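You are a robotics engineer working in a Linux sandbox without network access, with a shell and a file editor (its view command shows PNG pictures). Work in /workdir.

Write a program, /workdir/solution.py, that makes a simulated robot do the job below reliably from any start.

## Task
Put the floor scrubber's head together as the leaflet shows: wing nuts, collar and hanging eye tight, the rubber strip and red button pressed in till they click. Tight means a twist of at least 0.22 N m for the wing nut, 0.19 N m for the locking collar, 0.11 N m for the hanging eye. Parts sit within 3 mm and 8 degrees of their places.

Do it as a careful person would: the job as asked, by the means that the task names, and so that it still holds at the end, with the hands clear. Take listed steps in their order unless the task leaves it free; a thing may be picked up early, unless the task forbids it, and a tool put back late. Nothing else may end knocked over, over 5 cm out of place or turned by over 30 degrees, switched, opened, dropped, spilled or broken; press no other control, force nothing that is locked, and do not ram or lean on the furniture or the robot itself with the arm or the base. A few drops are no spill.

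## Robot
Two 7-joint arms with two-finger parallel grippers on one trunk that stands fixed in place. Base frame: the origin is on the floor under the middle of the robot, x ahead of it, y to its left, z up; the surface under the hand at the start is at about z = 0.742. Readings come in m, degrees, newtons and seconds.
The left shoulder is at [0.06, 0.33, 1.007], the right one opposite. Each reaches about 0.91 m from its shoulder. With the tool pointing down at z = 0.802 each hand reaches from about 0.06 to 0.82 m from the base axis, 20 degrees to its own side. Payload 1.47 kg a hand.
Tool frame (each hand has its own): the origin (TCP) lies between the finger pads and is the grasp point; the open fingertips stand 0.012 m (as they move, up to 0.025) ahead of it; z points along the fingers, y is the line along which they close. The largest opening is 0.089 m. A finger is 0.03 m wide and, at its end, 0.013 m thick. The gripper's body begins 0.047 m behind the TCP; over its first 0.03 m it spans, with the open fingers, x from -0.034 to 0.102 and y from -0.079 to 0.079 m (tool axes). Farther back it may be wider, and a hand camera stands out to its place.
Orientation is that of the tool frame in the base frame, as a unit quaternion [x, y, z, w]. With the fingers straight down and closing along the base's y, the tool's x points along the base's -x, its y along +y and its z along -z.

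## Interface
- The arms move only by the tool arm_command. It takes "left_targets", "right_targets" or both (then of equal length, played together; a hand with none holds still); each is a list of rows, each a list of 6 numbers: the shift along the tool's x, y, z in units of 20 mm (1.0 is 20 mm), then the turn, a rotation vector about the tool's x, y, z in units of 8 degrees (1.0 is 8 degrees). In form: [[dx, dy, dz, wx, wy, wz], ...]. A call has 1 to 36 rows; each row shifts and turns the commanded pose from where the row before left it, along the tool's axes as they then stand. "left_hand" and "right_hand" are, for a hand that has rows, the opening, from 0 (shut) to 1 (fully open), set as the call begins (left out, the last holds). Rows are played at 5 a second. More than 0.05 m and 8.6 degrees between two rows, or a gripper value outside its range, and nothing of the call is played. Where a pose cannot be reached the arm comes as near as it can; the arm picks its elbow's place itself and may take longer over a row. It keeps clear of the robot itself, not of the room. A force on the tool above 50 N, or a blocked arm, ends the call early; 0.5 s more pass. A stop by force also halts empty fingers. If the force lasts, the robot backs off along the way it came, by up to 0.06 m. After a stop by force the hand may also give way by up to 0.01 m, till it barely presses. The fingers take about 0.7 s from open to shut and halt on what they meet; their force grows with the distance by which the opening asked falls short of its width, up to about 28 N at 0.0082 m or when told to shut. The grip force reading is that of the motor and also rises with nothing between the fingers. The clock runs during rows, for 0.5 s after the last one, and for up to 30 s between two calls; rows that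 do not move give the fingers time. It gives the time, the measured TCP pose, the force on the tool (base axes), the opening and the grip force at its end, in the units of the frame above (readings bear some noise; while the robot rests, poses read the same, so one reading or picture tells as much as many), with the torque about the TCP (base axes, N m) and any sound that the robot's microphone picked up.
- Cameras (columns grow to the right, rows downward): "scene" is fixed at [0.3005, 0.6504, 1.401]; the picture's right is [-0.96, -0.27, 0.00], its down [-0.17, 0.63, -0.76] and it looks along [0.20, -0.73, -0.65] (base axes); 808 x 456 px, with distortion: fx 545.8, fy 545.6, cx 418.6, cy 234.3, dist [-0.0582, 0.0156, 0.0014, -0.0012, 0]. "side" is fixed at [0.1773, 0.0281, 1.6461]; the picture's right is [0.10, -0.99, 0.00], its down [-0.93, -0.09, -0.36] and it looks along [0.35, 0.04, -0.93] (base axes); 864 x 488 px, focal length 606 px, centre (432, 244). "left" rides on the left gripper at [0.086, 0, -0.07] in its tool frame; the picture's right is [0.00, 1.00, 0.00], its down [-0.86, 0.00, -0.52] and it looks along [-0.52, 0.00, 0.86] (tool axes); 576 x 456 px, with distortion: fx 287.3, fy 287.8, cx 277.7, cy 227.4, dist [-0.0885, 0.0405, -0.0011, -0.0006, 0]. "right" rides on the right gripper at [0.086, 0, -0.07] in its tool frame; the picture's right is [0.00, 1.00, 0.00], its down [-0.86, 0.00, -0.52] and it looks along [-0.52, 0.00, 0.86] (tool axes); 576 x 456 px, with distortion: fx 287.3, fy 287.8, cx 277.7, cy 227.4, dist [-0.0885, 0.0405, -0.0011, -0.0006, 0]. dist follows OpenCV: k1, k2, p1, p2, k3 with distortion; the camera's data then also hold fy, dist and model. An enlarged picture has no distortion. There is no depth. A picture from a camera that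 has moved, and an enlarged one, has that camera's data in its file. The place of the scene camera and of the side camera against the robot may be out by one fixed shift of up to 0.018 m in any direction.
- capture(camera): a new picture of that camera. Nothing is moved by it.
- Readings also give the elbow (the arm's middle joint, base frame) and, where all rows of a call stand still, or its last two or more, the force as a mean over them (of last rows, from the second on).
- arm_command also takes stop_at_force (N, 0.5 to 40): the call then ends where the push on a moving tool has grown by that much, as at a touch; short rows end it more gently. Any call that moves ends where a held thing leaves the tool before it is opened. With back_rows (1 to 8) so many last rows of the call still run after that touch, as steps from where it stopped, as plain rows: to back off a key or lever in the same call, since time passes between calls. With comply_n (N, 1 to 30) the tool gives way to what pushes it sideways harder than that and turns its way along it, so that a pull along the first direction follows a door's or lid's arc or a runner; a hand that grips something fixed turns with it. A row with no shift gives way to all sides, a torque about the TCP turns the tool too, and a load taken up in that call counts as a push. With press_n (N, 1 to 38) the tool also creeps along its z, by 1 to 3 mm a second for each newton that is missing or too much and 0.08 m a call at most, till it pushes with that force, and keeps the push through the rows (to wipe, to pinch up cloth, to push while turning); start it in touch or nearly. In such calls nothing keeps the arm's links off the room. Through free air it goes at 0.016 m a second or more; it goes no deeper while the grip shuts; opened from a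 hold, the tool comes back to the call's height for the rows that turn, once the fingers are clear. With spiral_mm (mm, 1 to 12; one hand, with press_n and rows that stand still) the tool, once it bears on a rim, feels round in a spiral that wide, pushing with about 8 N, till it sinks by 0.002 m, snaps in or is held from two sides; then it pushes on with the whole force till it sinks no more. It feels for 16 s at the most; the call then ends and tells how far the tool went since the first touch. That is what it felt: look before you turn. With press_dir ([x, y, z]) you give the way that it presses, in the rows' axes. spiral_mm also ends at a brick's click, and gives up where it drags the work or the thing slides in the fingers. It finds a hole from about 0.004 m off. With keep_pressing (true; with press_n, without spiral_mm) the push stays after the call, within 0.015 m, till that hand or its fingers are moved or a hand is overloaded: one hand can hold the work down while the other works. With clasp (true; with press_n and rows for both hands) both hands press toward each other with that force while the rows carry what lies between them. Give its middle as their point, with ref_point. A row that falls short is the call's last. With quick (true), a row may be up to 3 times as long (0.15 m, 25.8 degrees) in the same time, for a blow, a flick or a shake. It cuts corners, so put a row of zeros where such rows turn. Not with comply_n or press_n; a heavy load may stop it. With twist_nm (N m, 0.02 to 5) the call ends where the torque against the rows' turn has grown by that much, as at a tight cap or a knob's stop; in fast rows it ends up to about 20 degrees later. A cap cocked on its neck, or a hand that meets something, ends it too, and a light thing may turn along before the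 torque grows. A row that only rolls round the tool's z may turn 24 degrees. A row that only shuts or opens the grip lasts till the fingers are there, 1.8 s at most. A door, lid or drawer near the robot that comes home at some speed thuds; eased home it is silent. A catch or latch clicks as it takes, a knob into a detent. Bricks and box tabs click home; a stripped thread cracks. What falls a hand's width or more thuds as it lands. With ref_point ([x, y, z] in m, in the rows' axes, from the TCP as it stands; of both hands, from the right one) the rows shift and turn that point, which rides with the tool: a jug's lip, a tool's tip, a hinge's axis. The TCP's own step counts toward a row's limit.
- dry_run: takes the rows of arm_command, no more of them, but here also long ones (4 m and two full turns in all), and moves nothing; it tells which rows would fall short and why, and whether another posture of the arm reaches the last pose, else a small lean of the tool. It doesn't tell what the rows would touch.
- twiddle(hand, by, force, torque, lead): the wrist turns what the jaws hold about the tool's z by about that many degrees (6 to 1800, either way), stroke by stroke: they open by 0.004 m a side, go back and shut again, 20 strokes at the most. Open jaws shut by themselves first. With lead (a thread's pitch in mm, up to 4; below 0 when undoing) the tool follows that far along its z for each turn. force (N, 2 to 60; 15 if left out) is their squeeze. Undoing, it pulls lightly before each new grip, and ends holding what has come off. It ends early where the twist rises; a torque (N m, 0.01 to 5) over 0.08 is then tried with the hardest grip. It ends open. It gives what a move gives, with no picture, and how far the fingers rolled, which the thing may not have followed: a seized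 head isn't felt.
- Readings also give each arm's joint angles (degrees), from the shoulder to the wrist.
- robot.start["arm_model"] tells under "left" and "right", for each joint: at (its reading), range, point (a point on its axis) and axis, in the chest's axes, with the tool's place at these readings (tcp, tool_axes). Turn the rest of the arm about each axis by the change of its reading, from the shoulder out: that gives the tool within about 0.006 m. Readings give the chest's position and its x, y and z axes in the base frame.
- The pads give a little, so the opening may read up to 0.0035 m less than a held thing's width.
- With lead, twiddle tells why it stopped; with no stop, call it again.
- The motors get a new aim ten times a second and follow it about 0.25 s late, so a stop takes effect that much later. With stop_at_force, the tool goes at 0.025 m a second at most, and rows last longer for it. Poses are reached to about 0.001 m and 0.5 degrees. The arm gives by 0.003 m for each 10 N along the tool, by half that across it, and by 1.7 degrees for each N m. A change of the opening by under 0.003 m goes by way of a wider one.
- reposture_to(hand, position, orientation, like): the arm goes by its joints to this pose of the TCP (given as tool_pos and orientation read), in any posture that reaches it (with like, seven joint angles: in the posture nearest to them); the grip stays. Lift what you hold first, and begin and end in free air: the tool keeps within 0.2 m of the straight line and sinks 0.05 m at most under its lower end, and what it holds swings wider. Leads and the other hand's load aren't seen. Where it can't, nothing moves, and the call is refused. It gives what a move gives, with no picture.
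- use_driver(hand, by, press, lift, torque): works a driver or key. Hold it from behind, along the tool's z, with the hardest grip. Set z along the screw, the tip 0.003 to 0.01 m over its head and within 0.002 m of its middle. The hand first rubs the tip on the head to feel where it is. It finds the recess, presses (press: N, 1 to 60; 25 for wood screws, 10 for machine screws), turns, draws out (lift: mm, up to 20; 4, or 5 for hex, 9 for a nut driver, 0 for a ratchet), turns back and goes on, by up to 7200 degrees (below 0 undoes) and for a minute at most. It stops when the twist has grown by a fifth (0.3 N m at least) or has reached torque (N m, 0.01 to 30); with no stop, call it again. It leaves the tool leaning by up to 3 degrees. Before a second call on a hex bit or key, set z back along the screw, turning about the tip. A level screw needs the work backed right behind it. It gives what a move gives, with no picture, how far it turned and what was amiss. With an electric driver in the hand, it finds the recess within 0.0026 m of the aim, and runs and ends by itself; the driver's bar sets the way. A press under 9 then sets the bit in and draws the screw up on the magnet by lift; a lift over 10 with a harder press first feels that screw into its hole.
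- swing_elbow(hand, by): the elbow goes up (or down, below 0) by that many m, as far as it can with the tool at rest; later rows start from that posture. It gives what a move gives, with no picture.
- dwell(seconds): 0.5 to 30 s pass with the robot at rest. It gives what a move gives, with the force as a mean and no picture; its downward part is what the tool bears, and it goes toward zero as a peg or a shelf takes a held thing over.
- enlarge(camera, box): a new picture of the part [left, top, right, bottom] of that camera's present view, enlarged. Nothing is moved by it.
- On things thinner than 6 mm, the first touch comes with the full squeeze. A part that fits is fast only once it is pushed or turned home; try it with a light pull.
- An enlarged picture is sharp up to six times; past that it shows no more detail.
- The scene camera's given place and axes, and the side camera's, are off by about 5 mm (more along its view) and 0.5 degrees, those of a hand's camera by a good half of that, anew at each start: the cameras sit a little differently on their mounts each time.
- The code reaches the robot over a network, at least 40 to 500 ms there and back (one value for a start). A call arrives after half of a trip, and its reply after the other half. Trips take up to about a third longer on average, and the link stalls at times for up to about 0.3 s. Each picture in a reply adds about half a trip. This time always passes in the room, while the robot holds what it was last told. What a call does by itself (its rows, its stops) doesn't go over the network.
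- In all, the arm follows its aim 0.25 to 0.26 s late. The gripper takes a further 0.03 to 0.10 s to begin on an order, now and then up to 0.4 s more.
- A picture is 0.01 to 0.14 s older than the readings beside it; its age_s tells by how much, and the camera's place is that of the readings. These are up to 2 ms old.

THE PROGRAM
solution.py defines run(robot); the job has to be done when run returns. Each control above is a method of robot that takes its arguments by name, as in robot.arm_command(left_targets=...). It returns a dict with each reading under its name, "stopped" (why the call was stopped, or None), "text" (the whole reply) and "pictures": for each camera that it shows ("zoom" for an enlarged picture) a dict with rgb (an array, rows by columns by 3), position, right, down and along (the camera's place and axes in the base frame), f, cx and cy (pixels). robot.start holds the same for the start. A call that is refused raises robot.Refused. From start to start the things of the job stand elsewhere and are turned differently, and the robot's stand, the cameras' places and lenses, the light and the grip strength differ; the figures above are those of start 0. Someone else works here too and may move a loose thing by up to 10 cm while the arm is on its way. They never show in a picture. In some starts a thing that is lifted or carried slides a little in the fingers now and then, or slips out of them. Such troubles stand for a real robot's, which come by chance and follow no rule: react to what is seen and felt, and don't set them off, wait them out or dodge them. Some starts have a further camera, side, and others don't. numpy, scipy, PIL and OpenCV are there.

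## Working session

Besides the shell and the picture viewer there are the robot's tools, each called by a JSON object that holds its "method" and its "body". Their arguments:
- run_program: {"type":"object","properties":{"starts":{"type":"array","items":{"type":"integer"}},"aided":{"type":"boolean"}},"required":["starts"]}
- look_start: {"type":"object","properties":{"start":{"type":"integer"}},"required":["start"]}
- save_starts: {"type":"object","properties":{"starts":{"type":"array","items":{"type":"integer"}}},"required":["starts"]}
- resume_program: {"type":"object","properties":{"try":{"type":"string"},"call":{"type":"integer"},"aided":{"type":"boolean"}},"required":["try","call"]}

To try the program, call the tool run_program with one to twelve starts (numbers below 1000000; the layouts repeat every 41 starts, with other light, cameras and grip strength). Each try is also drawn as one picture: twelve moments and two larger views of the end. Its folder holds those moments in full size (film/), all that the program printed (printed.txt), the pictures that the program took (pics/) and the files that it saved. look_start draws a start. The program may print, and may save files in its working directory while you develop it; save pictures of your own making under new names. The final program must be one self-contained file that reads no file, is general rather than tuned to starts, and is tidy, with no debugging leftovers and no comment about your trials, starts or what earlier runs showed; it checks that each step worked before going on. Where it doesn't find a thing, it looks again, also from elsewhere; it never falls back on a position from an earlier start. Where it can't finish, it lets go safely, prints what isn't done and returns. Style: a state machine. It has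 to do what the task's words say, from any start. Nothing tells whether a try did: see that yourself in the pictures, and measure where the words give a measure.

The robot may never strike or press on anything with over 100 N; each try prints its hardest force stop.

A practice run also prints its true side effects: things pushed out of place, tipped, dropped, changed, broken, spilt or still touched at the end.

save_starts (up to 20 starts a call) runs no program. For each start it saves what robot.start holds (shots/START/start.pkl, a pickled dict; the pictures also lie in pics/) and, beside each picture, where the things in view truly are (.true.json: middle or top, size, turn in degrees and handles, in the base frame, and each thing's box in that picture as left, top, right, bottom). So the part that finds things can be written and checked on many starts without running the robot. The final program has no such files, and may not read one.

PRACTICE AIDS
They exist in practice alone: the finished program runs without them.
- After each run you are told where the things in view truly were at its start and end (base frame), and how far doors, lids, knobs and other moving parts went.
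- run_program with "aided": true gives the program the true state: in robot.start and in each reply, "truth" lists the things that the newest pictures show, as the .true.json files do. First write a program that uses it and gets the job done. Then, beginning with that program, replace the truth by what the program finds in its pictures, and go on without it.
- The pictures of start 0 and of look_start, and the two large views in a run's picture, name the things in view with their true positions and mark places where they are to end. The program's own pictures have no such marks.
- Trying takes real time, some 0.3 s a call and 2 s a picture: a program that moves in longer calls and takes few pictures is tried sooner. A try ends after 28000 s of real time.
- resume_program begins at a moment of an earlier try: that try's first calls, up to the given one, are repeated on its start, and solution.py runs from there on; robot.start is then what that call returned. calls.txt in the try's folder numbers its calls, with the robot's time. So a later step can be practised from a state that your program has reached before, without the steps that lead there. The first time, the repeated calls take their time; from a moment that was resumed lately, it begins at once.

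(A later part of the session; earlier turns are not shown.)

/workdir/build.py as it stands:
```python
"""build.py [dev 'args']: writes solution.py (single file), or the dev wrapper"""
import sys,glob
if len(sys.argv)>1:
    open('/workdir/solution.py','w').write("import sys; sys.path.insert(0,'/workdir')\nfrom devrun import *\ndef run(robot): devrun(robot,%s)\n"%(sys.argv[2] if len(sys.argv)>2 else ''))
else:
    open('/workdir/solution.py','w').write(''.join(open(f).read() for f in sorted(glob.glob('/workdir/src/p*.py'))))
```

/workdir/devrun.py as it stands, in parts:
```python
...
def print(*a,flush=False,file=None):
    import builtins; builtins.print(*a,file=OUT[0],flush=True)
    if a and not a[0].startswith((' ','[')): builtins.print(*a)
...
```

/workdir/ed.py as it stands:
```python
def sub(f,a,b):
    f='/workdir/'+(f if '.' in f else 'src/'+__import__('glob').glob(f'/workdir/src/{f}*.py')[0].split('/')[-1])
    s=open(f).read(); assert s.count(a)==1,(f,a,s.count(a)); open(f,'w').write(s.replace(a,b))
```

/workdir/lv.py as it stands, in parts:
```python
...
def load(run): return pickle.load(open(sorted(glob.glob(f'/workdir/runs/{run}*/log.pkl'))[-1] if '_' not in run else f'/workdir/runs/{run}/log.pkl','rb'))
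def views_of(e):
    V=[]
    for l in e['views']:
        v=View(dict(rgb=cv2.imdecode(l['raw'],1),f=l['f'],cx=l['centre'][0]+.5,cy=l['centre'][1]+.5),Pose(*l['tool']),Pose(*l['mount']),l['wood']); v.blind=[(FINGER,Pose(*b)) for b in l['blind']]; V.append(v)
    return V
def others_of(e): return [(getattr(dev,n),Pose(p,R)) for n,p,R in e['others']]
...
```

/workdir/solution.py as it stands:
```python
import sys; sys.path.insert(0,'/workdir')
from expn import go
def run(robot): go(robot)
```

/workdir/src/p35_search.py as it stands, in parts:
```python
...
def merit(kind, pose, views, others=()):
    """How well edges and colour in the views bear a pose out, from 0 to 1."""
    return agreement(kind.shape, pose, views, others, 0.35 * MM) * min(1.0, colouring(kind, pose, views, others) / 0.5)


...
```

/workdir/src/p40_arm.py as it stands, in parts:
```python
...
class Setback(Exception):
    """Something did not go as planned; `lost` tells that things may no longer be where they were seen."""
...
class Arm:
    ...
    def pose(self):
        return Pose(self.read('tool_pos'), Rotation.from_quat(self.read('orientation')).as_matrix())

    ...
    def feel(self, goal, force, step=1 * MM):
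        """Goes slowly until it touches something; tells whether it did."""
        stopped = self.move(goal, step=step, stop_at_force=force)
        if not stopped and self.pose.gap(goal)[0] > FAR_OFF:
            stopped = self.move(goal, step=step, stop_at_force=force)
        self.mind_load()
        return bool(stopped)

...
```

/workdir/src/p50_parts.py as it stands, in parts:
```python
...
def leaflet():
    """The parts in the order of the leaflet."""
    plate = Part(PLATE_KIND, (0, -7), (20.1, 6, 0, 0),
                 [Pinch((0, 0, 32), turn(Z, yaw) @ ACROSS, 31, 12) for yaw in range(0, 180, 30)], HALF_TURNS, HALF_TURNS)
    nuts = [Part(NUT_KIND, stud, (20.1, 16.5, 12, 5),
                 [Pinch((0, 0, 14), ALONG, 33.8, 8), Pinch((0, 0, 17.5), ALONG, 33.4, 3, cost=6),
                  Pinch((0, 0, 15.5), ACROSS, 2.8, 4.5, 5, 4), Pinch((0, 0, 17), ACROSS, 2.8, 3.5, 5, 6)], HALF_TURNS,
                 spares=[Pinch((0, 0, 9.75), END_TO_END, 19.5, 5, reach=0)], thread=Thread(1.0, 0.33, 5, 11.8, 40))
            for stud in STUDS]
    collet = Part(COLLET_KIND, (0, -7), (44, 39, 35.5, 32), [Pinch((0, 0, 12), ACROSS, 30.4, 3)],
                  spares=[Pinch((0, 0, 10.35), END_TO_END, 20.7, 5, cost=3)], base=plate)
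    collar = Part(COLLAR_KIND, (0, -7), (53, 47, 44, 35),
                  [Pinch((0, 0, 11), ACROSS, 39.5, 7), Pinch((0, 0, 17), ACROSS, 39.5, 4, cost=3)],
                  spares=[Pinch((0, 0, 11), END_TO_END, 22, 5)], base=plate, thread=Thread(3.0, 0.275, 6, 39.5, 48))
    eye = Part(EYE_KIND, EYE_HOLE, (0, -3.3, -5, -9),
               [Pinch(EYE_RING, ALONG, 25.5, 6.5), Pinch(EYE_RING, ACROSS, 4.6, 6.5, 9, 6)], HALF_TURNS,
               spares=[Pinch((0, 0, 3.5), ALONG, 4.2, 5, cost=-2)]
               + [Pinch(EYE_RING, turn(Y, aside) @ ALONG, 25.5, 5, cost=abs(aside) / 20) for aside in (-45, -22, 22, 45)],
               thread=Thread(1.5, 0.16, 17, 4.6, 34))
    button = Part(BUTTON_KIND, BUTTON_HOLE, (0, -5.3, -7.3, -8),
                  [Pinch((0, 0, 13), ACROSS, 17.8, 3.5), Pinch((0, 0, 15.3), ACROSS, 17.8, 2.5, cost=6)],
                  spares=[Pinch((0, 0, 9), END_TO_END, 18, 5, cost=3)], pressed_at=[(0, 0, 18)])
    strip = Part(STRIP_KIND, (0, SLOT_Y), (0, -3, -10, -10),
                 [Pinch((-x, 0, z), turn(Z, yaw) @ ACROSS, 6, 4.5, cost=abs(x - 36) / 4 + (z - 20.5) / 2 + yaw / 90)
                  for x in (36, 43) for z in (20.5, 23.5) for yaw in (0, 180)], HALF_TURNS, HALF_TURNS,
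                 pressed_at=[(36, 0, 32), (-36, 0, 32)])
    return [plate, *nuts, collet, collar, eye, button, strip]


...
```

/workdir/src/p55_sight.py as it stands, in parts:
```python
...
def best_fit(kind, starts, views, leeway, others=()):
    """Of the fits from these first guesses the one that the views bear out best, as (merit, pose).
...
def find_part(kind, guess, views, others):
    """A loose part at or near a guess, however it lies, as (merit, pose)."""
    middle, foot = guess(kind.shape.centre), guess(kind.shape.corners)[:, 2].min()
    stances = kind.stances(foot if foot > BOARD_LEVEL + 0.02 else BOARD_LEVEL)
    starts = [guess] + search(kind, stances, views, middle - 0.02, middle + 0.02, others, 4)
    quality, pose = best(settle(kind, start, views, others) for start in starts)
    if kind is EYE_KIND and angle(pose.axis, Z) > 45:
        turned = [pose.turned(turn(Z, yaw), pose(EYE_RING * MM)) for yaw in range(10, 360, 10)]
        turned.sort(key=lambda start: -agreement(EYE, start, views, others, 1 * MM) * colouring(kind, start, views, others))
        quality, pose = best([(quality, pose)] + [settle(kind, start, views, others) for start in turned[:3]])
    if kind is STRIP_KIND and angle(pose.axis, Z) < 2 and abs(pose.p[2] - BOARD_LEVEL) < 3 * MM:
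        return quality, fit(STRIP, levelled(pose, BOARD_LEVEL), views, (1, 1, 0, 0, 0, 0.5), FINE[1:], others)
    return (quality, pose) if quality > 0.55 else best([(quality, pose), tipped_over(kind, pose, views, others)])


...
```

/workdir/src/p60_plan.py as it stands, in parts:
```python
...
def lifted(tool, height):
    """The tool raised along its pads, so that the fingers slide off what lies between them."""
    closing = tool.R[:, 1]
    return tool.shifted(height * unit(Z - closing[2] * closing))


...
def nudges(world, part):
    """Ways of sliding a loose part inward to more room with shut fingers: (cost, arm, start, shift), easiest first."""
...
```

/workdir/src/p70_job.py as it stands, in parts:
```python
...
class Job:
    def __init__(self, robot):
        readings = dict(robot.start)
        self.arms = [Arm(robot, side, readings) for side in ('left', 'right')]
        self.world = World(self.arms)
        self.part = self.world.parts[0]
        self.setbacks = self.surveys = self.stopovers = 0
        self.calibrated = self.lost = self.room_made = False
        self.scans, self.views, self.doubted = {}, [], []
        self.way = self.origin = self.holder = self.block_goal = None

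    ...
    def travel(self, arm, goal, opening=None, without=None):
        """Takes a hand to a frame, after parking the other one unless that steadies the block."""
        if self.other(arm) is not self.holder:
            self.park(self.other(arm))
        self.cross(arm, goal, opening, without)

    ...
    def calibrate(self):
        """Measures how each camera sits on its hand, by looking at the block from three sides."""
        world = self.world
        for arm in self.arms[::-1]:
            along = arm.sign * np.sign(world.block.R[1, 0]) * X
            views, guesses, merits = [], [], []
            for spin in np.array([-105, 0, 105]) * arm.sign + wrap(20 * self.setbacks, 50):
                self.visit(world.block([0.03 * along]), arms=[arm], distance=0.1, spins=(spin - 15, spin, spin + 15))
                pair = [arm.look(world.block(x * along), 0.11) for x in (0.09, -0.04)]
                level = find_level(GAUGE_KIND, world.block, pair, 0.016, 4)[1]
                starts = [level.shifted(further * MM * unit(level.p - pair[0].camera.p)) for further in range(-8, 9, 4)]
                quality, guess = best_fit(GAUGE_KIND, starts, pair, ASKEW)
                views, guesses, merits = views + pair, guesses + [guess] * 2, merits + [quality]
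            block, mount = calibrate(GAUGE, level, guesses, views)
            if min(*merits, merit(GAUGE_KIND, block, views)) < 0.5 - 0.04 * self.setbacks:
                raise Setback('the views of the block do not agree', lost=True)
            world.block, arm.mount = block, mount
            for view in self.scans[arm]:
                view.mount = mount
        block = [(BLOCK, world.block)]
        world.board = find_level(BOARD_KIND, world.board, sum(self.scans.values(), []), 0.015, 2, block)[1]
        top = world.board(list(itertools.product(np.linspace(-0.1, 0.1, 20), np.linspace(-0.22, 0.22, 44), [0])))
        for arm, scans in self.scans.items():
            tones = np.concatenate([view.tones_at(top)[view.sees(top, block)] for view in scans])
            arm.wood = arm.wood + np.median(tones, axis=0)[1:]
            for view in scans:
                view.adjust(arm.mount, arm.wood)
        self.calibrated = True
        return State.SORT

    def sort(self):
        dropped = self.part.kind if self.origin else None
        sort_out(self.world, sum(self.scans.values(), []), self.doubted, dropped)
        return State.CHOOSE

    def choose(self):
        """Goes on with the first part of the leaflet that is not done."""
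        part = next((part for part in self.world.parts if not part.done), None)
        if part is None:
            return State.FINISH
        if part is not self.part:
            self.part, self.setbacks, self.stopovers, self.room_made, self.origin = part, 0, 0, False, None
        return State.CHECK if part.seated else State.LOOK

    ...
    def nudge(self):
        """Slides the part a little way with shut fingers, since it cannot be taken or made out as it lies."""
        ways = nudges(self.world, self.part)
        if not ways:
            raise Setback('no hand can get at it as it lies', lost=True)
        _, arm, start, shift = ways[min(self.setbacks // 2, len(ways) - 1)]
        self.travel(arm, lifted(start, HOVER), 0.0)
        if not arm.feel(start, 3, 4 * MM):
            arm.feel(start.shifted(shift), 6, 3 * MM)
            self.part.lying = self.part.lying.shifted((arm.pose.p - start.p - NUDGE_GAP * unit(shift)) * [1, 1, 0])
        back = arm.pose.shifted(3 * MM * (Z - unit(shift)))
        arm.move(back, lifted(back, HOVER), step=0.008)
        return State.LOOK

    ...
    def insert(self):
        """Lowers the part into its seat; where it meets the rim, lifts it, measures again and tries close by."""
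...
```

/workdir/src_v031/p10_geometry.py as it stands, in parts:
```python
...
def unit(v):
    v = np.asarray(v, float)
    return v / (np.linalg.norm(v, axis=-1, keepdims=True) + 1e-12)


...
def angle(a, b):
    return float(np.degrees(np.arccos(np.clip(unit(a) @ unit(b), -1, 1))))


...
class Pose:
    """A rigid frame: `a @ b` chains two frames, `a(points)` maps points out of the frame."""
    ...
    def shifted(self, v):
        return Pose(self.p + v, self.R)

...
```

```bash
cd /workdir && grep -h "^ *mount" runs/03[0-2]*/dev.txt | sed 's/.*r\[[^]]*\] //' | python -c "
import sys,re
import numpy as np
R=[eval(l[:l.rindex(']')+1]) for l in sys.stdin]
R=np.array(R); print(len(R)); P=R.reshape(-1,3,2).mean(2).min(1); print(np.sort(P).round(2)); print(np.sort(R.mean(1)).round(2))
"; sed -n '/216s real/,$p' runs/032_start17/dev.txt | cut -c1-200 | head -40; cat lv.py
```

```text
43
[0.3  0.34 0.34 0.38 0.42 0.43 0.44 0.45 0.46 0.46 0.46 0.47 0.48 0.48
 0.48 0.49 0.5  0.5  0.51 0.52 0.52 0.52 0.53 0.53 0.54 0.54 0.55 0.55
 0.55 0.55 0.55 0.56 0.56 0.57 0.57 0.58 0.58 0.58 0.58 0.58 0.6  0.62
 0.62]
[0.47 0.49 0.5  0.51 0.53 0.54 0.54 0.55 0.55 0.56 0.56 0.56 0.56 0.57
 0.57 0.57 0.58 0.58 0.58 0.58 0.58 0.59 0.59 0.59 0.59 0.59 0.59 0.6
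 0.6  0.6  0.6  0.6  0.6  0.6  0.6  0.61 0.61 0.61 0.62 0.62 0.63 0.64
 0.65]
[216s real 751 sim 132 c82] SORT hanging eye
      STRIP #11 q0.37 moved [-0.89 -0.1 ] -0.18
      socket plate [565.91 224.28 743.89] yaw 98.6 tilt 1.5 err[ 0.15 -0.25 -0.32] tt0
      wing nut [683.73 399.19 746.49] yaw 105.8 tilt 0.0 err[-0.27 -0.81  2.24] tt0
      wing nut [ 674.49 -101.76  744.24] yaw 31.0 tilt 0.0 err[ 0.49 -0.76 -0.01] tt0
      collet [654.93 281.64 744.1 ] yaw -1.2 tilt 0.0 err[ 0.93 -0.36 -0.55] tt0
      locking collar [563.63  52.4  744.28] yaw -1.8 tilt 0.0 err[-1.37  0.4   0.28] tt0
      hanging eye [ 510.96 -129.02  743.89] yaw 98.9 tilt 0.0 err[-0.04  1.98  2.96] tt0
      red button [515.41 -84.34 743.66] yaw -4.5 tilt 0.0 err[-2.59 -0.34 -0.34] tt0
      rubber strip [707.93 189.1  744.  ] yaw 89.8 tilt 0.0 err[-2.07 -0.9   0.  ] tt0
[216s real 930 sim 132 c82] CHOOSE hanging eye
[216s real 930 sim 132 c82] LOOK hanging eye
      reposture_to right [ -7.4  11.5 -15.4] [-20.1  11.2  -0.8]
      part #12 q0.74 [ 511.38 -131.17  739.19] yaw 86.2 tilt 0.0 err[ 0.38 -0.17 -1.74] tt0
[268s real 958 sim 153 c88] PLAN hanging eye
[268s real 959 sim 153 c89] PICK hanging eye
      left cost 3.4 w25.5 point in tool [-0.    0.   18.37] lean 8 picklean 8 spin -138 (180, 0) side 0
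      feel 3 free off [-0.11  0.62 -0.97] F [-0.5  0.4  0.1] 
      feel 2.5 free off [-0.51  0.92  0.33] F [ 0.2  0.5 -0.2] 
      grip w 25.5 ff 27.6
      hand #13 q0.69 d[ 0.12 -0.38  0.07] r[0.72 0.04 0.03] err[-0.08 -0.89 -1.41] tt1
[284s real 971 sim 162 c96] CARRY hanging eye
      BLOCK #14 q0.70 moved [ 0.22 -0.65] -0.31
      hand #15 q0.65 d[ 0.   -0.11 -0.02] r[-0.13  0.11  0.03] err[ 0.24  0.86 -1.49] tt0
[289s real 982 sim 171 c101] INSERT hanging eye
      feel 2 TOUCH off [-0.59 -0.4   3.93] F [0.2 0.7 0.1] held [-0.27 -0.32 -1.77] yaw 0.2 tilt 0.4
      feel 5 free off [ 0.21 -0.1   0.03] F [0.  0.9 1.4] held [ 0.23 -0.19 -5.66] yaw -0.3 tilt 0.1
[303s real 988 sim 177 c106] CHECK hanging eye
      BLOCK #16 q0.77 moved [0.71 0.1 ] 0.09
      BLOCK #17 q0.72 moved [-0.69 -0.34] 0.11
      seated #18 q0.61 [ 0.08  0.44 -5.78] yaw 90.5 tilt 0.3 err[ 0.1   0.52 -1.71] tt0
[313s real 1005 sim 186 c114] SCREW hanging eye
      BLOCK #19 q0.71 moved [0.72 0.62] 0.23
      feel 4 free off [-0.74 -0.59 -1.2 ] F [-0.1 -1.1 -0.2] 
      BLOCK #20 q0.70 moved [-0.59 -1.03] -0.60
      feel 4 free off [-0.36 -0.13 -0.11] F [ 0.3 -0.2 -0.8] 
      !! left arm_command stopped in row 10 (left hand): the torque grew by the amount asked; the commanded pose is now the measured one []
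      twist -0.107 spin 19 w 4.8 F [-0.3 -0.6  0.6]
      twist 0.177 spin 14 w 4.8 F [-0.6 -0.5  3.8]
      widths [58.1, 5.1, 4.8, 4.7, 4.8, 4.8, 5.0, 4.8]
"""lv.py run ids [cols scale] : draw logged fits"""
from dev import *
import dev
def load(run): return pickle.load(open(sorted(glob.glob(f'/workdir/runs/{run}*/log.pkl'))[-1] if '_' not in run else f'/workdir/runs/{run}/log.pkl','rb'))
def views_of(e):
    V=[]
    for l in e['views']:
        v=View(dict(rgb=cv2.imdecode(l['raw'],1),f=l['f'],cx=l['centre'][0]+.5,cy=l['centre'][1]+.5),Pose(*l['tool']),Pose(*l['mount']),l['wood']); v.blind=[(FINGER,Pose(*b)) for b in l['blind']]; V.append(v)
    return V
def others_of(e): return [(getattr(dev,n),Pose(p,R)) for n,p,R in e['others']]
if __name__=='__main__':
    ims=[];lab=[]
    for spec in sys.argv[1].split('+'):
        run,ids=spec.split(':'); L=load(run)
        for i in ids.split(','):
            i,*ks=i.split('.'); e=L[int(i)]
            for k,v in enumerate(views_of(e)):
                if ks and str(k) not in ks: continue
                ims.append(draw(v,[(getattr(dev,e['shape']),Pose(*e['pose']))],others_of(e))); lab.append(f"{i}.{k} {e['tag']}")
    sheet(ims,'v/a.png',int(sys.argv[2]) if len(sys.argv)>2 else 4,float(sys.argv[3]) if len(sys.argv)>3 else .6,lab)
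```

```bash
cd /workdir && python lv.py 032_start17:10 4 0.8; ls runs/032_start17/pics | sed -n 40,70p
```

```text
027_zoom.png
030_zoom.json
030_zoom.png
031_zoom.json
031_zoom.png
032_zoom.json
032_zoom.png
033_zoom.json
033_zoom.png
034_zoom.json
034_zoom.png
035_zoom.json
035_zoom.png
038_zoom.json
038_zoom.png
039_zoom.json
039_zoom.png
042_zoom.json
042_zoom.png
043_zoom.json
043_zoom.png
046_zoom.json
046_zoom.png
047_zoom.json
047_zoom.png
053_zoom.json
053_zoom.png
054_zoom.json
054_zoom.png
057_zoom.json
057_zoom.png
```

View /workdir/v/a.png

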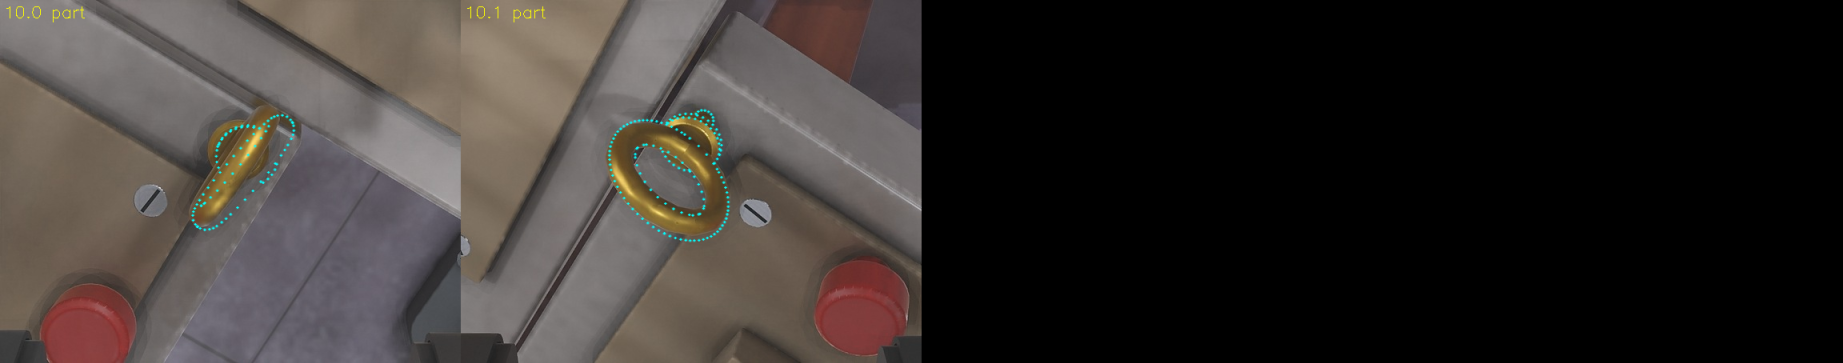

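```bash
cd /workdir && cp -r src src_v032 && python - <<'E'
from ed import sub
sub('p55',"""    stances = kind.stances(foot if foot > BOARD_LEVEL + 0.02 else BOARD_LEVEL)
""","""    levels = [foot] if foot > BOARD_LEVEL + 0.02 else [TABLE_LEVEL, BOARD_LEVEL]
    stances = [stance for level in levels for stance in kind.stances(level)]
""")
sub('p50',"spares=[Pinch((0, 0, 9.75), END_TO_END, 19.5, 5, reach=0)]","spares=[Pinch((0, 0, 9.75), END_TO_END, 20.4, 5, cost=6, reach=0)]")
sub('p70',"""            views, guesses, merits = [], [], []
""","""            views, guesses = [], []
""")
sub('p70',"""                quality, guess = best_fit(GAUGE_KIND, starts, pair, ASKEW)
                views, guesses, merits = views + pair, guesses + [guess] * 2, merits + [quality]
""","""                views, guesses = views + pair, guesses + [best_fit(GAUGE_KIND, starts, pair, ASKEW)[1]] * 2
""")
sub('p70',"""            if min(*merits, merit(GAUGE_KIND, block, views)) < 0.5 - 0.04 * self.setbacks:
""","""            if min(merit(GAUGE_KIND, block, views[k:k + 2]) for k in (0, 2, 4)) < 0.45 - 0.04 * self.setbacks:
""")
sub('p70',"""        ways = nudges(self.world, self.part)
        if not ways:
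            raise Setback('no hand can get at it as it lies', lost=True)
        _, arm, start, shift = ways[min(self.setbacks // 2, len(ways) - 1)]
        self.travel(arm, lifted(start, HOVER), 0.0)
        if not arm.feel(start, 3, 4 * MM):
            arm.feel(start.shifted(shift), 6, 3 * MM)
            self.part.lying = self.part.lying.shifted((arm.pose.p - start.p - NUDGE_GAP * unit(shift)) * [1, 1, 0])
""","""        ways = nudges(self.world, self.part)
        if not ways:
            raise Setback('no hand can get at it as it lies', lost=True)
        _, arm, start, shift = min(ways, key=lambda way: sum(angle(way[-1], barred) < 50 for barred in self.barred))
        self.travel(arm, lifted(start, HOVER), 0.0)
        if arm.feel(start, 3, 4 * MM) or arm.feel(start.shifted(shift), 6, 3 * MM):
            self.barred.append(shift)
        self.part.lying = self.part.lying.shifted(unit(shift) * max((arm.pose.p - start.p) @ unit(shift) - NUDGE_GAP, 0))
""")
sub('p70',"self.scans, self.views, self.doubted = {}, [], []","self.scans, self.views, self.doubted, self.barred = {}, [], [], []")
sub('p70',"""            self.part, self.setbacks, self.stopovers, self.room_made, self.origin = part, 0, 0, False, None
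""","""            self.part, self.setbacks, self.stopovers = part, 0, 0
            self.room_made, self.origin, self.barred = False, None, []
""")
E
cat > /tmp/t22.py <<'E'
import sys; sys.path.insert(0,'/workdir')
from lv import *
from multiprocessing import Pool
import time
K={'PLATE':PLATE_KIND,'NUT':NUT_KIND,'COLLET':COLLET_KIND,'COLLAR':COLLAR_KIND,'EYE':EYE_KIND,'BUTTON':BUTTON_KIND,'STRIP':STRIP_KIND}
def job(run):
    out=[]
    for i,e in enumerate(load(run)):
        if e['tag']=='part' and e['views']:
            V=views_of(e); O=others_of(e); k=K[e['shape']]; t=time.time()
            q,p=find_part(k,Pose(*e['guess']),V,O); old=Pose(*e['pose']); q0=merit(k,old,V,O)
            d=np.linalg.norm(p(k.shape.centre)-old(k.shape.centre))*1000
            out.append((run,i,e['shape'],round(q0,2),round(q,2),round(d,1),round(angle(p.axis,old.axis)),round(time.time()-t,1)))
        if e['tag']=='cal' and e['views']:
            V=views_of(e); p=Pose(*e['pose']); out.append((run,i,'cal',[round(merit(GAUGE_KIND,p,V[k:k+2]),2) for k in(0,2,4)]))
    return out
if __name__=='__main__':
    runs=[os.path.basename(d) for d in sorted(glob.glob('/workdir/runs/03[12]_start*')) if os.path.exists(d+'/log.pkl')]
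    R=sum(Pool(os.cpu_count()).map(job,runs,1),[])
    C=[r for r in R if r[2]=='cal']; print(sorted(min(r[3]) for r in C))
    R=[r for r in R if r[2]!='cal']; print(len(R),np.mean([r[-1] for r in R]))
    for r in R:
        if r[5]>.5 or abs(r[3]-r[4])>.04: print(r)
E
nproc; OMP_NUM_THREADS=1 timeout 570 python /tmp/t22.py
```

```text
2
[0.41, 0.42, 0.44, 0.47, 0.48, 0.48, 0.49, np.float32(0.5), np.float32(0.52), 0.54, 0.54, 0.54, 0.55, 0.56, 0.56, 0.59, 0.59, 0.59, 0.59, 0.6, 0.6, 0.61, 0.61, 0.61, 0.62, 0.62, 0.62, 0.63, 0.63, 0.64, 0.64, 0.64, 0.66, 0.67, 0.67]
152 5.917763157894737
('031_start11', 84, 'STRIP', 0.17, 0.25, np.float64(0.1), 0, 11.7)
('031_start12', 82, 'STRIP', 0.24, 0.33, np.float64(0.1), 0, 9.3)
('031_start17', 73, 'EYE', 0.61, 0.67, np.float64(0.0), 1, 6.1)
('031_start17', 77, 'EYE', np.float32(0.51), 0.67, np.float64(3.8), 41, 5.7)
('031_start27', 66, 'EYE', np.float32(0.27), np.float32(0.22), np.float64(7.3), 10, 5.7)
('031_start27', 68, 'EYE', np.float32(0.22), 0.29, np.float64(14.4), 5, 5.3)
('031_start27', 70, 'EYE', np.float32(0.19), np.float32(0.27), np.float64(15.4), 20, 6.0)
('031_start27', 74, 'EYE', np.float32(0.16), np.float32(0.26), np.float64(13.9), 131, 5.6)
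('031_start27', 76, 'EYE', np.float32(0.27), np.float32(0.27), np.float64(4.5), 7, 6.0)
('031_start27', 80, 'EYE', np.float32(0.16), 0.31, np.float64(7.3), 107, 6.4)
('031_start29', 90, 'STRIP', 0.32, 0.4, np.float64(0.0), 0, 10.0)
('031_start9', 91, 'STRIP', 0.28, 0.4, np.float64(0.0), 0, 12.1)
('032_start1', 14, 'NUT', 0.69, 0.64, np.float64(0.3), 3, 4.3)
('032_start17', 10, 'EYE', 0.41, 0.64, np.float64(3.8), 0, 5.8)
('032_start70', 20, 'NUT', 0.45, 0.58, np.float64(3.0), 1, 3.8)
```

```bash
cd /workdir && python - <<'E'
from ed import sub
sub('p70',"< 0.45 - 0.04 * self.setbacks:","< 0.36 - 0.025 * self.setbacks:")
E
python build.py && python -c "import solution" && python -m pyflakes solution.py 2>&1 | head; awk 'length>125' solution.py | wc -l; cp solution.py sol_033.py
```

```text
python3.13: No module named pyflakes
2
```

{"method": "run_program", "body": {"starts": [2,3,6,10,13,14,15,18]}}

```text
start 2: the program ran to its end; ended at 1633 s after 748 calls; force stops 0; side effects: none; picture: runs/033_start2/film.png
truly, at the start (base frame, m): scrubber block middle [0.594, 0.047, 0.78], turned -91.0 degrees; socket plate middle [0.505, 0.166, 0.766], turned -92.0 degrees; collet middle [0.599, 0.33, 0.755], turned 87.0 degrees; wing nut middle [0.586, 0.222, 0.754], turned -21.0 degrees; wing nut middle [0.542, -0.134, 0.754], turned 46.0 degrees; locking collar middle [0.498, 0.03, 0.755], turned -35.0 degrees; rubber strip middle [0.66, 0.14, 0.76], turned -90.0 degrees; colour button middle [0.476, -0.117, 0.753], turned -62.0 degrees; hanging eye middle [0.493, -0.032, 0.763], turned 73.0 degrees; rail post middle [0.415, -0.238, 0.827], turned -90.0 degrees; rail post middle [0.415, -0.298, 0.827], turned -90.0 degrees; short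 peg middle [0.325, -0.238, 0.782], turned -90.0 degrees; short peg middle [0.325, -0.295, 0.782], turned -90.0 degrees; short peg middle [0.26, -0.238, 0.782], turned -90.0 degrees; short peg middle [0.26, -0.295, 0.782], turned -90.0 degrees; cross handle middle [0.562, 0.515, 0.888], turned -90.0 degrees
truly, at the end (base frame, m): scrubber block middle [0.592, 0.046, 0.78], turned -94.0 degrees; socket plate middle [0.586, 0.045, 0.818], turned -94.0 degrees; collet middle [0.586, 0.046, 0.838], turned 7.0 degrees; wing nut middle [0.589, 0.106, 0.811], turned -57.0 degrees; wing nut middle [0.581, -0.014, 0.811], turned 52.0 degrees; locking collar middle [0.586, 0.045, 0.842], turned -92.0 degrees; rubber strip middle [0.613, 0.044, 0.802], turned -94.0 degrees; colour button middle [0.578, -0.072, 0.797], turned -102.0 degrees; hanging eye middle [0.592, 0.164, 0.805], turned 0.0 degrees; cross handle middle [0.562, 0.515, 0.888], turned -90.0 degrees; chrome shroud middle [0.562, 0.515, 0.855], turned -90.0 degrees; brass headgear middle [0.562, 0.515, 0.863], turned -90.0 degrees; plate drainer leaflet middle [0.689, -0.5, 0.873], turned -90.0 degrees; tap stand middle [0.56, 0.515, 0.793], turned -90.0 degrees; cloth rail middle [0.48, -0.5, 0.759], turned -90.0 degrees; spare tap leaflet middle [0.786, 0.515, 0.873], turned -90.0 degrees
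socket plate, calibrate: the views of the block do not agree
collet, look: it is not where it was seen
rubber strip, check: the block is not where it was
The scrubber head is put together.

start 3: the program ran to its end; ended at 1461 s after 724 calls; force stops 0; side effects: none; picture: runs/033_start3/film.png
truly, at the start (base frame, m): scrubber block middle [0.64, -0.047, 0.78], turned -84.0 degrees; socket plate middle [0.548, 0.078, 0.766], turned -89.0 degrees; collet middle [0.611, 0.128, 0.755], turned 11.0 degrees; wing nut middle [0.664, 0.227, 0.754], turned 14.0 degrees; wing nut middle [0.545, -0.085, 0.754], turned 132.0 degrees; locking collar middle [0.595, -0.236, 0.755], turned 35.0 degrees; rubber strip middle [0.71, 0.04, 0.76], turned -90.0 degrees; colour button middle [0.559, -0.138, 0.753], turned 169.0 degrees; hanging eye middle [0.688, -0.219, 0.763], turned 128.0 degrees; rail post middle [0.465, -0.338, 0.827], turned -90.0 degrees; short peg middle [0.375, -0.338, 0.782], turned -90.0 degrees; rail post middle [0.465, -0.398, 0.827], turned -90.0 degrees; short peg middle [0.31, -0.338, 0.782], turned -90.0 degrees; short peg middle [0.375, -0.395, 0.782], turned -90.0 degrees; short peg middle [0.31, -0.395, 0.782], turned -90.0 degrees; new washer middle [0.575, 0.28, 0.757], turned -90.0 degrees
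truly, at the end (base frame, m): scrubber block middle [0.637, -0.044, 0.78], turned -84.0 degrees; socket plate middle [0.63, -0.045, 0.818], turned -84.0 degrees; collet middle [0.631, -0.045, 0.838], turned 41.0 degrees; wing nut middle [0.624, 0.015, 0.811], turned -78.0 degrees; wing nut middle [0.636, -0.104, 0.811], turned 103.0 degrees; locking collar middle [0.63, -0.045, 0.842], turned 137.0 degrees; rubber strip middle [0.658, -0.042, 0.802], turned -84.0 degrees; colour button middle [0.642, -0.162, 0.797], turned -173.0 degrees; hanging eye middle [0.617, 0.073, 0.805], turned 105.0 degrees; cross handle middle [0.612, 0.415, 0.888], turned -90.0 degrees; chrome shroud middle [0.612, 0.415, 0.855], turned -90.0 degrees; rail post middle [0.465, -0.398, 0.827], turned -90.0 degrees; plate drainer leaflet middle [0.739, -0.6, 0.873], turned -90.0 degrees; cloth rail middle [0.53, -0.6, 0.759], turned -90.0 degrees; tap stand middle [0.61, 0.415, 0.793], turned -90.0 degrees; scrap dish middle [0.595, 0.57, 0.755], turned -90.0 degrees
socket plate, calibrate: the views of the block do not agree
socket plate, look: it is not where it was seen
The scrubber head is put together.

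start 6: the program ran to its end; ended at 1511 s after 686 calls; force stops 0; side effects: none; picture: runs/033_start6/film.png
truly, at the start (base frame, m): scrubber block middle [0.593, 0.105, 0.78], turned -90.0 degrees; socket plate middle [0.505, 0.225, 0.766], turned -92.0 degrees; collet middle [0.653, 0.046, 0.755], turned 168.0 degrees; wing nut middle [0.525, 0.126, 0.754], turned 2.0 degrees; wing nut middle [0.578, -0.07, 0.754], turned -42.0 degrees; locking collar middle [0.512, 0.017, 0.755], turned 71.0 degrees; rubber strip middle [0.66, 0.19, 0.76], turned -90.0 degrees; colour button middle [0.647, -0.064, 0.753], turned 92.0 degrees; hanging eye middle [0.531, -0.079, 0.763], turned 36.0 degrees; rail post middle [0.415, -0.188, 0.827], turned -90.0 degrees; rail post middle [0.415, -0.248, 0.827], turned -90.0 degrees; short peg middle [0.325, -0.188, 0.782], turned -90.0 degrees; short peg middle [0.26, -0.188, 0.782], turned -90.0 degrees; short peg middle [0.325, -0.245, 0.782], turned -90.0 degrees; short peg middle [0.26, -0.245, 0.782], turned -90.0 degrees; new washer middle [0.525, 0.43, 0.757], turned -90.0 degrees
truly, at the end (base frame, m): scrubber block middle [0.59, 0.099, 0.78], turned -92.0 degrees; socket plate middle [0.583, 0.1, 0.818], turned -92.0 degrees; collet middle [0.583, 0.1, 0.838], turned -165.0 degrees; wing nut middle [0.585, 0.159, 0.811], turned -36.0 degrees; wing nut middle [0.58, 0.04, 0.811], turned -133.0 degrees; locking collar middle [0.583, 0.1, 0.842], turned 107.0 degrees; rubber strip middle [0.611, 0.098, 0.802], turned -92.0 degrees; colour button middle [0.578, -0.018, 0.797], turned 91.0 degrees; hanging eye middle [0.587, 0.217, 0.805], turned 4.0 degrees; cross handle middle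 [0.562, 0.565, 0.888], turned -90.0 degrees; chrome shroud middle [0.562, 0.565, 0.855], turned -90.0 degrees; brass headgear middle [0.562, 0.565, 0.863], turned -90.0 degrees; plate drainer leaflet middle [0.689, -0.45, 0.873], turned -90.0 degrees; tap stand middle [0.56, 0.565, 0.793], turned -90.0 degrees; cloth rail middle [0.48, -0.45, 0.759], turned -90.0 degrees; new washer middle [0.525, 0.43, 0.757], turned -90.0 degrees
wing nut, look: it is not where it was seen
The scrubber head is put together.

start 10: the program ran to its end; ended at 1198 s after 610 calls; force stops 0; side effects: none; picture: runs/033_start10/film.png
truly, at the start (base frame, m): scrubber block middle [0.593, 0.037, 0.78], turned -90.0 degrees; socket plate middle [0.524, 0.129, 0.766], turned 92.0 degrees; collet middle [0.535, -0.163, 0.755], turned -99.0 degrees; wing nut middle [0.584, 0.296, 0.754], turned -87.0 degrees; wing nut middle [0.485, -0.231, 0.75], turned 113.0 degrees; locking collar middle [0.505, -0.069, 0.755], turned -168.0 degrees; rubber strip middle [0.66, 0.09, 0.76], turned -90.0 degrees; colour button middle [0.644, -0.201, 0.753], turned -148.0 degrees; hanging eye middle [0.49, -0.126, 0.763], turned -108.0 degrees; rail post middle [0.415, -0.288, 0.827], turned -90.0 degrees; rail post middle [0.415, -0.348, 0.827], turned -90.0 degrees; short peg middle [0.325, -0.288, 0.782], turned -90.0 degrees; short peg middle [0.325, -0.345, 0.782], turned -90.0 degrees; short peg middle [0.26, -0.288, 0.782], turned -90.0 degrees; short peg middle [0.26, -0.345, 0.782], turned -90.0 degrees; new washer middle [0.525, 0.33, 0.757], turned -90.0 degrees
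truly, at the end (base frame, m): scrubber block middle [0.59, 0.031, 0.78], turned -91.0 degrees; socket plate middle [0.584, 0.03, 0.818], turned 89.0 degrees; collet middle [0.584, 0.031, 0.838], turned -148.0 degrees; wing nut middle [0.585, 0.091, 0.811], turned 123.0 degrees; wing nut middle [0.582, -0.029, 0.811], turned 100.0 degrees; locking collar middle [0.584, 0.03, 0.842], turned -74.0 degrees; rubber strip middle [0.611, 0.03, 0.802], turned 89.0 degrees; colour button middle [0.58, -0.087, 0.797], turned -161.0 degrees; hanging eye middle [0.586, 0.149, 0.805], turned -178.0 degrees; cross handle middle [0.562, 0.465, 0.888], turned -90.0 degrees; chrome shroud middle [0.562, 0.465, 0.855], turned -90.0 degrees; plate drainer leaflet middle [0.689, -0.55, 0.873], turned -90.0 degrees; tap stand middle [0.56, 0.465, 0.793], turned -90.0 degrees; cloth rail middle [0.48, -0.55, 0.759], turned -90.0 degrees; scrap dish middle [0.545, 0.62, 0.755], turned -90.0 degrees; spare tap leaflet middle [0.786, 0.465, 0.873], turned -90.0 degrees
The scrubber head is put together.

start 13: the program ran to its end; ended at 1622 s after 748 calls; force stops 0; side effects: none; picture: runs/033_start13/film.png
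truly, at the start (base frame, m): scrubber block middle [0.699, 0.103, 0.78], turned -86.0 degrees; socket plate middle [0.612, 0.23, 0.766], turned -90.0 degrees; collet middle [0.627, 0.112, 0.755], turned -84.0 degrees; wing nut middle [0.673, 0.269, 0.754], turned -178.0 degrees; wing nut middle [0.658, -0.083, 0.754], turned 163.0 degrees; locking collar middle [0.574, -0.037, 0.755], turned 125.0 degrees; rubber strip middle [0.76, 0.19, 0.76], turned -90.0 degrees; colour button middle [0.603, -0.109, 0.753], turned 118.0 degrees; hanging eye middle [0.615, 0.03, 0.763], turned -25.0 degrees; rail post middle [0.515, -0.188, 0.827], turned -90.0 degrees; short peg middle [0.36, -0.188, 0.782], turned -90.0 degrees; short peg middle [0.425, -0.188, 0.782], turned -90.0 degrees; rail post middle [0.515, -0.248, 0.827], turned -90.0 degrees; short peg middle [0.36, -0.245, 0.782], turned -90.0 degrees; short peg middle [0.425, -0.245, 0.782], turned -90.0 degrees; new washer middle [0.625, 0.43, 0.757], turned -90.0 degrees
truly, at the end (base frame, m): scrubber block middle [0.677, 0.102, 0.78], turned -87.0 degrees; socket plate middle [0.67, 0.102, 0.818], turned -87.0 degrees; collet middle [0.67, 0.103, 0.838], turned -168.0 degrees; wing nut middle [0.667, 0.162, 0.811], turned -37.0 degrees; wing nut middle [0.673, 0.042, 0.811], turned 105.0 degrees; locking collar middle [0.67, 0.102, 0.842], turned 98.0 degrees; rubber strip middle [0.698, 0.103, 0.802], turned 93.0 degrees; colour button middle [0.676, -0.016, 0.797], turned 80.0 degrees; hanging eye middle [0.664, 0.22, 0.805], turned 7.0 degrees; cross handle middle [0.662, 0.565, 0.888], turned -90.0 degrees; chrome shroud middle [0.662, 0.565, 0.855], turned -90.0 degrees; brass headgear middle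 [0.662, 0.565, 0.863], turned -90.0 degrees; cloth rail middle [0.58, -0.45, 0.759], turned -90.0 degrees; tap stand middle [0.66, 0.565, 0.793], turned -90.0 degrees; new washer middle [0.625, 0.43, 0.757], turned -90.0 degrees; drainer frame middle [0.425, -0.45, 0.76], turned -90.0 degrees
rubber strip, pick: the part slipped out of the fingers
The scrubber head is put together.

start 14: the program ran to its end; ended at 1287 s after 628 calls; force stops 0; side effects: none; picture: runs/033_start14/film.png
truly, at the start (base frame, m): scrubber block middle [0.599, 0.116, 0.78], turned -89.0 degrees; socket plate middle [0.496, 0.233, 0.766], turned -98.0 degrees; collet middle [0.522, 0.101, 0.755], turned -87.0 degrees; wing nut middle [0.528, 0.337, 0.75], turned -146.0 degrees; wing nut middle [0.463, 0.114, 0.754], turned 100.0 degrees; locking collar middle [0.518, 0.029, 0.755], turned -133.0 degrees; rubber strip middle [0.66, 0.19, 0.76], turned -90.0 degrees; colour button middle [0.534, -0.074, 0.753], turned -96.0 degrees; hanging eye middle [0.602, -0.058, 0.763], turned 145.0 degrees; rail post middle [0.415, -0.188, 0.827], turned -90.0 degrees; rail post middle [0.415, -0.248, 0.827], turned -90.0 degrees; short peg middle [0.325, -0.188, 0.782], turned -90.0 degrees; short peg middle [0.325, -0.245, 0.782], turned -90.0 degrees; short peg middle [0.26, -0.188, 0.782], turned -90.0 degrees; short peg middle [0.26, -0.245, 0.782], turned -90.0 degrees; cross handle middle [0.562, 0.565, 0.888], turned -90.0 degrees
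truly, at the end (base frame, m): scrubber block middle [0.598, 0.112, 0.78], turned -90.0 degrees; socket plate middle [0.59, 0.112, 0.818], turned 90.0 degrees; collet middle [0.591, 0.112, 0.838], turned -37.0 degrees; wing nut middle [0.591, 0.172, 0.811], turned 118.0 degrees; wing nut middle [0.591, 0.052, 0.811], turned 125.0 degrees; locking collar middle [0.59, 0.112, 0.842], turned 69.0 degrees; rubber strip middle [0.619, 0.112, 0.802], turned 90.0 degrees; colour button middle [0.592, -0.006, 0.797], turned 136.0 degrees; hanging eye middle [0.591, 0.23, 0.805], turned -171.0 degrees; cross handle middle [0.562, 0.565, 0.888], turned -90.0 degrees; chrome shroud middle [0.562, 0.565, 0.855], turned -90.0 degrees; plate drainer leaflet middle [0.689, -0.45, 0.873], turned -90.0 degrees; tap stand middle [0.56, 0.565, 0.793], turned -90.0 degrees; cloth rail middle [0.48, -0.45, 0.759], turned -90.0 degrees; new washer middle [0.525, 0.43, 0.757], turned -90.0 degrees; spare tap leaflet middle [0.785, 0.565, 0.873], turned -90.0 degrees
The scrubber head is put together.

start 15: the program ran to its end; ended at 1434 s after 729 calls; force stops 0; side effects: none; picture: runs/033_start15/film.png
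truly, at the start (base frame, m): scrubber block middle [0.64, 0.084, 0.78], turned -86.0 degrees; socket plate middle [0.547, 0.179, 0.766], turned -90.0 degrees; collet middle [0.563, 0.03, 0.755], turned -75.0 degrees; wing nut middle [0.659, 0.372, 0.754], turned 101.0 degrees; wing nut middle [0.543, -0.038, 0.754], turned -82.0 degrees; locking collar middle [0.6, -0.134, 0.755], turned -32.0 degrees; rubber strip middle [0.71, 0.14, 0.76], turned -90.0 degrees; colour button middle [0.683, -0.092, 0.753], turned -46.0 degrees; hanging eye middle [0.651, -0.184, 0.759], turned 103.0 degrees; rail post middle [0.465, -0.238, 0.827], turned -90.0 degrees; short peg middle [0.375, -0.238, 0.782], turned -90.0 degrees; short peg middle [0.31, -0.238, 0.782], turned -90.0 degrees; rail post middle [0.465, -0.298, 0.827], turned -90.0 degrees; short peg middle [0.375, -0.295, 0.782], turned -90.0 degrees; short peg middle [0.31, -0.295, 0.782], turned -90.0 degrees; new washer middle [0.575, 0.38, 0.757], turned -90.0 degrees
truly, at the end (base frame, m): scrubber block middle [0.637, 0.08, 0.78], turned -87.0 degrees; socket plate middle [0.63, 0.08, 0.818], turned -88.0 degrees; collet middle [0.63, 0.081, 0.838], turned -163.0 degrees; wing nut middle [0.627, 0.14, 0.811], turned -49.0 degrees; wing nut middle [0.633, 0.02, 0.811], turned -125.0 degrees; locking collar middle [0.63, 0.08, 0.842], turned 10.0 degrees; rubber strip middle [0.658, 0.081, 0.802], turned 93.0 degrees; colour button middle [0.635, -0.038, 0.797], turned 60.0 degrees; hanging eye middle [0.625, 0.198, 0.805], turned 144.0 degrees; cross handle middle [0.612, 0.515, 0.888], turned -90.0 degrees; chrome shroud middle [0.612, 0.515, 0.855], turned -90.0 degrees; brass headgear middle [0.612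, 0.515, 0.863], turned -90.0 degrees; tap stand middle [0.61, 0.515, 0.793], turned -90.0 degrees; plate drainer leaflet middle [0.739, -0.5, 0.873], turned -90.0 degrees; cloth rail middle [0.53, -0.5, 0.759], turned -90.0 degrees; new washer middle [0.575, 0.38, 0.757], turned -90.0 degrees
wing nut, look: it is not where it was seen
rubber strip, pick: it has been moved
rubber strip, check: the block is not where it was
The scrubber head is put together.

start 18: the program ran to its end; ended at 1182 s after 626 calls; force stops 0; side effects: none; picture: runs/033_start18/film.png
truly, at the start (base frame, m): scrubber block middle [0.589, 0.138, 0.78], turned -91.0 degrees; socket plate middle [0.494, 0.283, 0.766], turned 65.0 degrees; collet middle [0.626, 0.399, 0.755], turned 18.0 degrees; wing nut middle [0.506, 0.133, 0.754], turned 89.0 degrees; wing nut middle [0.65, 0.036, 0.754], turned 115.0 degrees; locking collar middle [0.475, 0.021, 0.755], turned 104.0 degrees; rubber strip middle [0.66, 0.24, 0.76], turned -90.0 degrees; colour button middle [0.475, -0.077, 0.749], turned -150.0 degrees; hanging eye middle [0.459, 0.11, 0.759], turned 63.0 degrees; rail post middle [0.415, -0.138, 0.827], turned -90.0 degrees; rail post middle [0.415, -0.198, 0.827], turned -90.0 degrees; short peg middle [0.325, -0.138, 0.782], turned -90.0 degrees; short peg middle [0.325, -0.195, 0.782], turned -90.0 degrees; new washer middle [0.525, 0.48, 0.757], turned -90.0 degrees; short peg middle [0.26, -0.138, 0.782], turned -90.0 degrees; cross handle middle [0.562, 0.615, 0.888], turned -90.0 degrees
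truly, at the end (base frame, m): scrubber block middle [0.59, 0.136, 0.78], turned -92.0 degrees; socket plate middle [0.582, 0.136, 0.818], turned -93.0 degrees; collet middle [0.583, 0.136, 0.838], turned -60.0 degrees; wing nut middle [0.585, 0.196, 0.811], turned -39.0 degrees; wing nut middle [0.58, 0.076, 0.811], turned 122.0 degrees; locking collar middle [0.582, 0.136, 0.842], turned 125.0 degrees; rubber strip middle [0.611, 0.135, 0.802], turned 88.0 degrees; colour button middle [0.578, 0.018, 0.797], turned -150.0 degrees; hanging eye middle [0.587, 0.254, 0.805], turned 4.0 degrees; cross handle middle [0.562, 0.615, 0.888], turned -90.0 degrees; chrome shroud middle [0.562, 0.615, 0.855], turned -90.0 degrees; brass headgear middle [0.562, 0.615, 0.863], turned -90.0 degrees; plate drainer leaflet middle [0.689, -0.4, 0.873], turned -90.0 degrees; tap stand middle [0.56, 0.615, 0.793], turned -90.0 degrees; new washer middle [0.525, 0.48, 0.757], turned -90.0 degrees; cloth rail middle [0.48, -0.4, 0.759], turned -90.0 degrees
The scrubber head is put together.
```

```bash
cd /workdir; ls runs/033_start15; ls runs/033_start15/film; head -c 1500 runs/033_start15/calls.txt; grep -il "thud" runs/033*/calls.txt; grep -ih "heard" runs/033*/calls.txt | cut -c1-200 | head
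```

```text
calls.txt
film
film.png
pics
printed.txt
solution.py
00_0s.png
01_30s.png
02_102s.png
03_166s.png
04_241s.png
05_328s.png
06_463s.png
07_576s.png
08_802s.png
09_999s.png
10_1302s.png
11_1434s.png
1 4.4 s reposture_to
2 7.8 s reposture_to
3 13.6 s arm_command
4 13.7 s enlarge
5 13.9 s enlarge
6 14.1 s enlarge
7 14.3 s enlarge
8 19.5 s arm_command
9 19.6 s enlarge
10 19.8 s enlarge
11 20.1 s enlarge
12 20.4 s enlarge
13 20.7 s enlarge
14 20.9 s enlarge
15 23.9 s arm_command
16 29.7 s arm_command
17 29.7 s enlarge
18 30.0 s enlarge
19 30.2 s enlarge
20 30.5 s enlarge
21 30.8 s enlarge
22 31.0 s enlarge
23 37.0 s arm_command
24 37.1 s enlarge
25 37.4 s enlarge
26 37.7 s enlarge
27 37.9 s enlarge
28 38.1 s enlarge
29 38.4 s enlarge
30 70.4 s arm_command
31 70.5 s enlarge
32 70.6 s enlarge
33 77.4 s arm_command
34 77.5 s enlarge
35 77.6 s enlarge
36 86.1 s arm_command
37 86.2 s enlarge
38 86.2 s enlarge
39 95.1 s arm_command
40 96.3 s reposture_to
41 101.8 s arm_command
42 101.8 s enlarge
43 101.9 s enlarge
44 109.8 s arm_command
45 109.9 s enlarge
46 110.0 s enlarge
47 119.4 s arm_command
48 119.5 s enlarge
49 119.5 s enlarge
50 151.7 s arm_command
51 151.8 s enlarge
52 151.8 s enlarge
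53 156.5 s arm_command
54 156.5 s enlarge
55 156.6 s enlarge
56 165.9 s dry_run
57 168.7 s arm_command
58 168.7 s enlarge
59 168.8 s enlarge
60 172.0 s arm_command
61 173.7 s arm_command
62 174.7 s arm_command
63 176.7 s arm_command
64 176.7 s enlarge
65 176.8 s enlarge
66 186.0 s arm_command
67 186.1 s enlarge
68 186.2 s enlarge
69 186.2 s enlarge
70 189.3 s enlarge
71 189.4 s enlarge
72 197.0 s arm_command
73 202.7 s arm_command
74 203.7 s arm_command
75 205.0 s arm_command
76 206.9 s arm_
```

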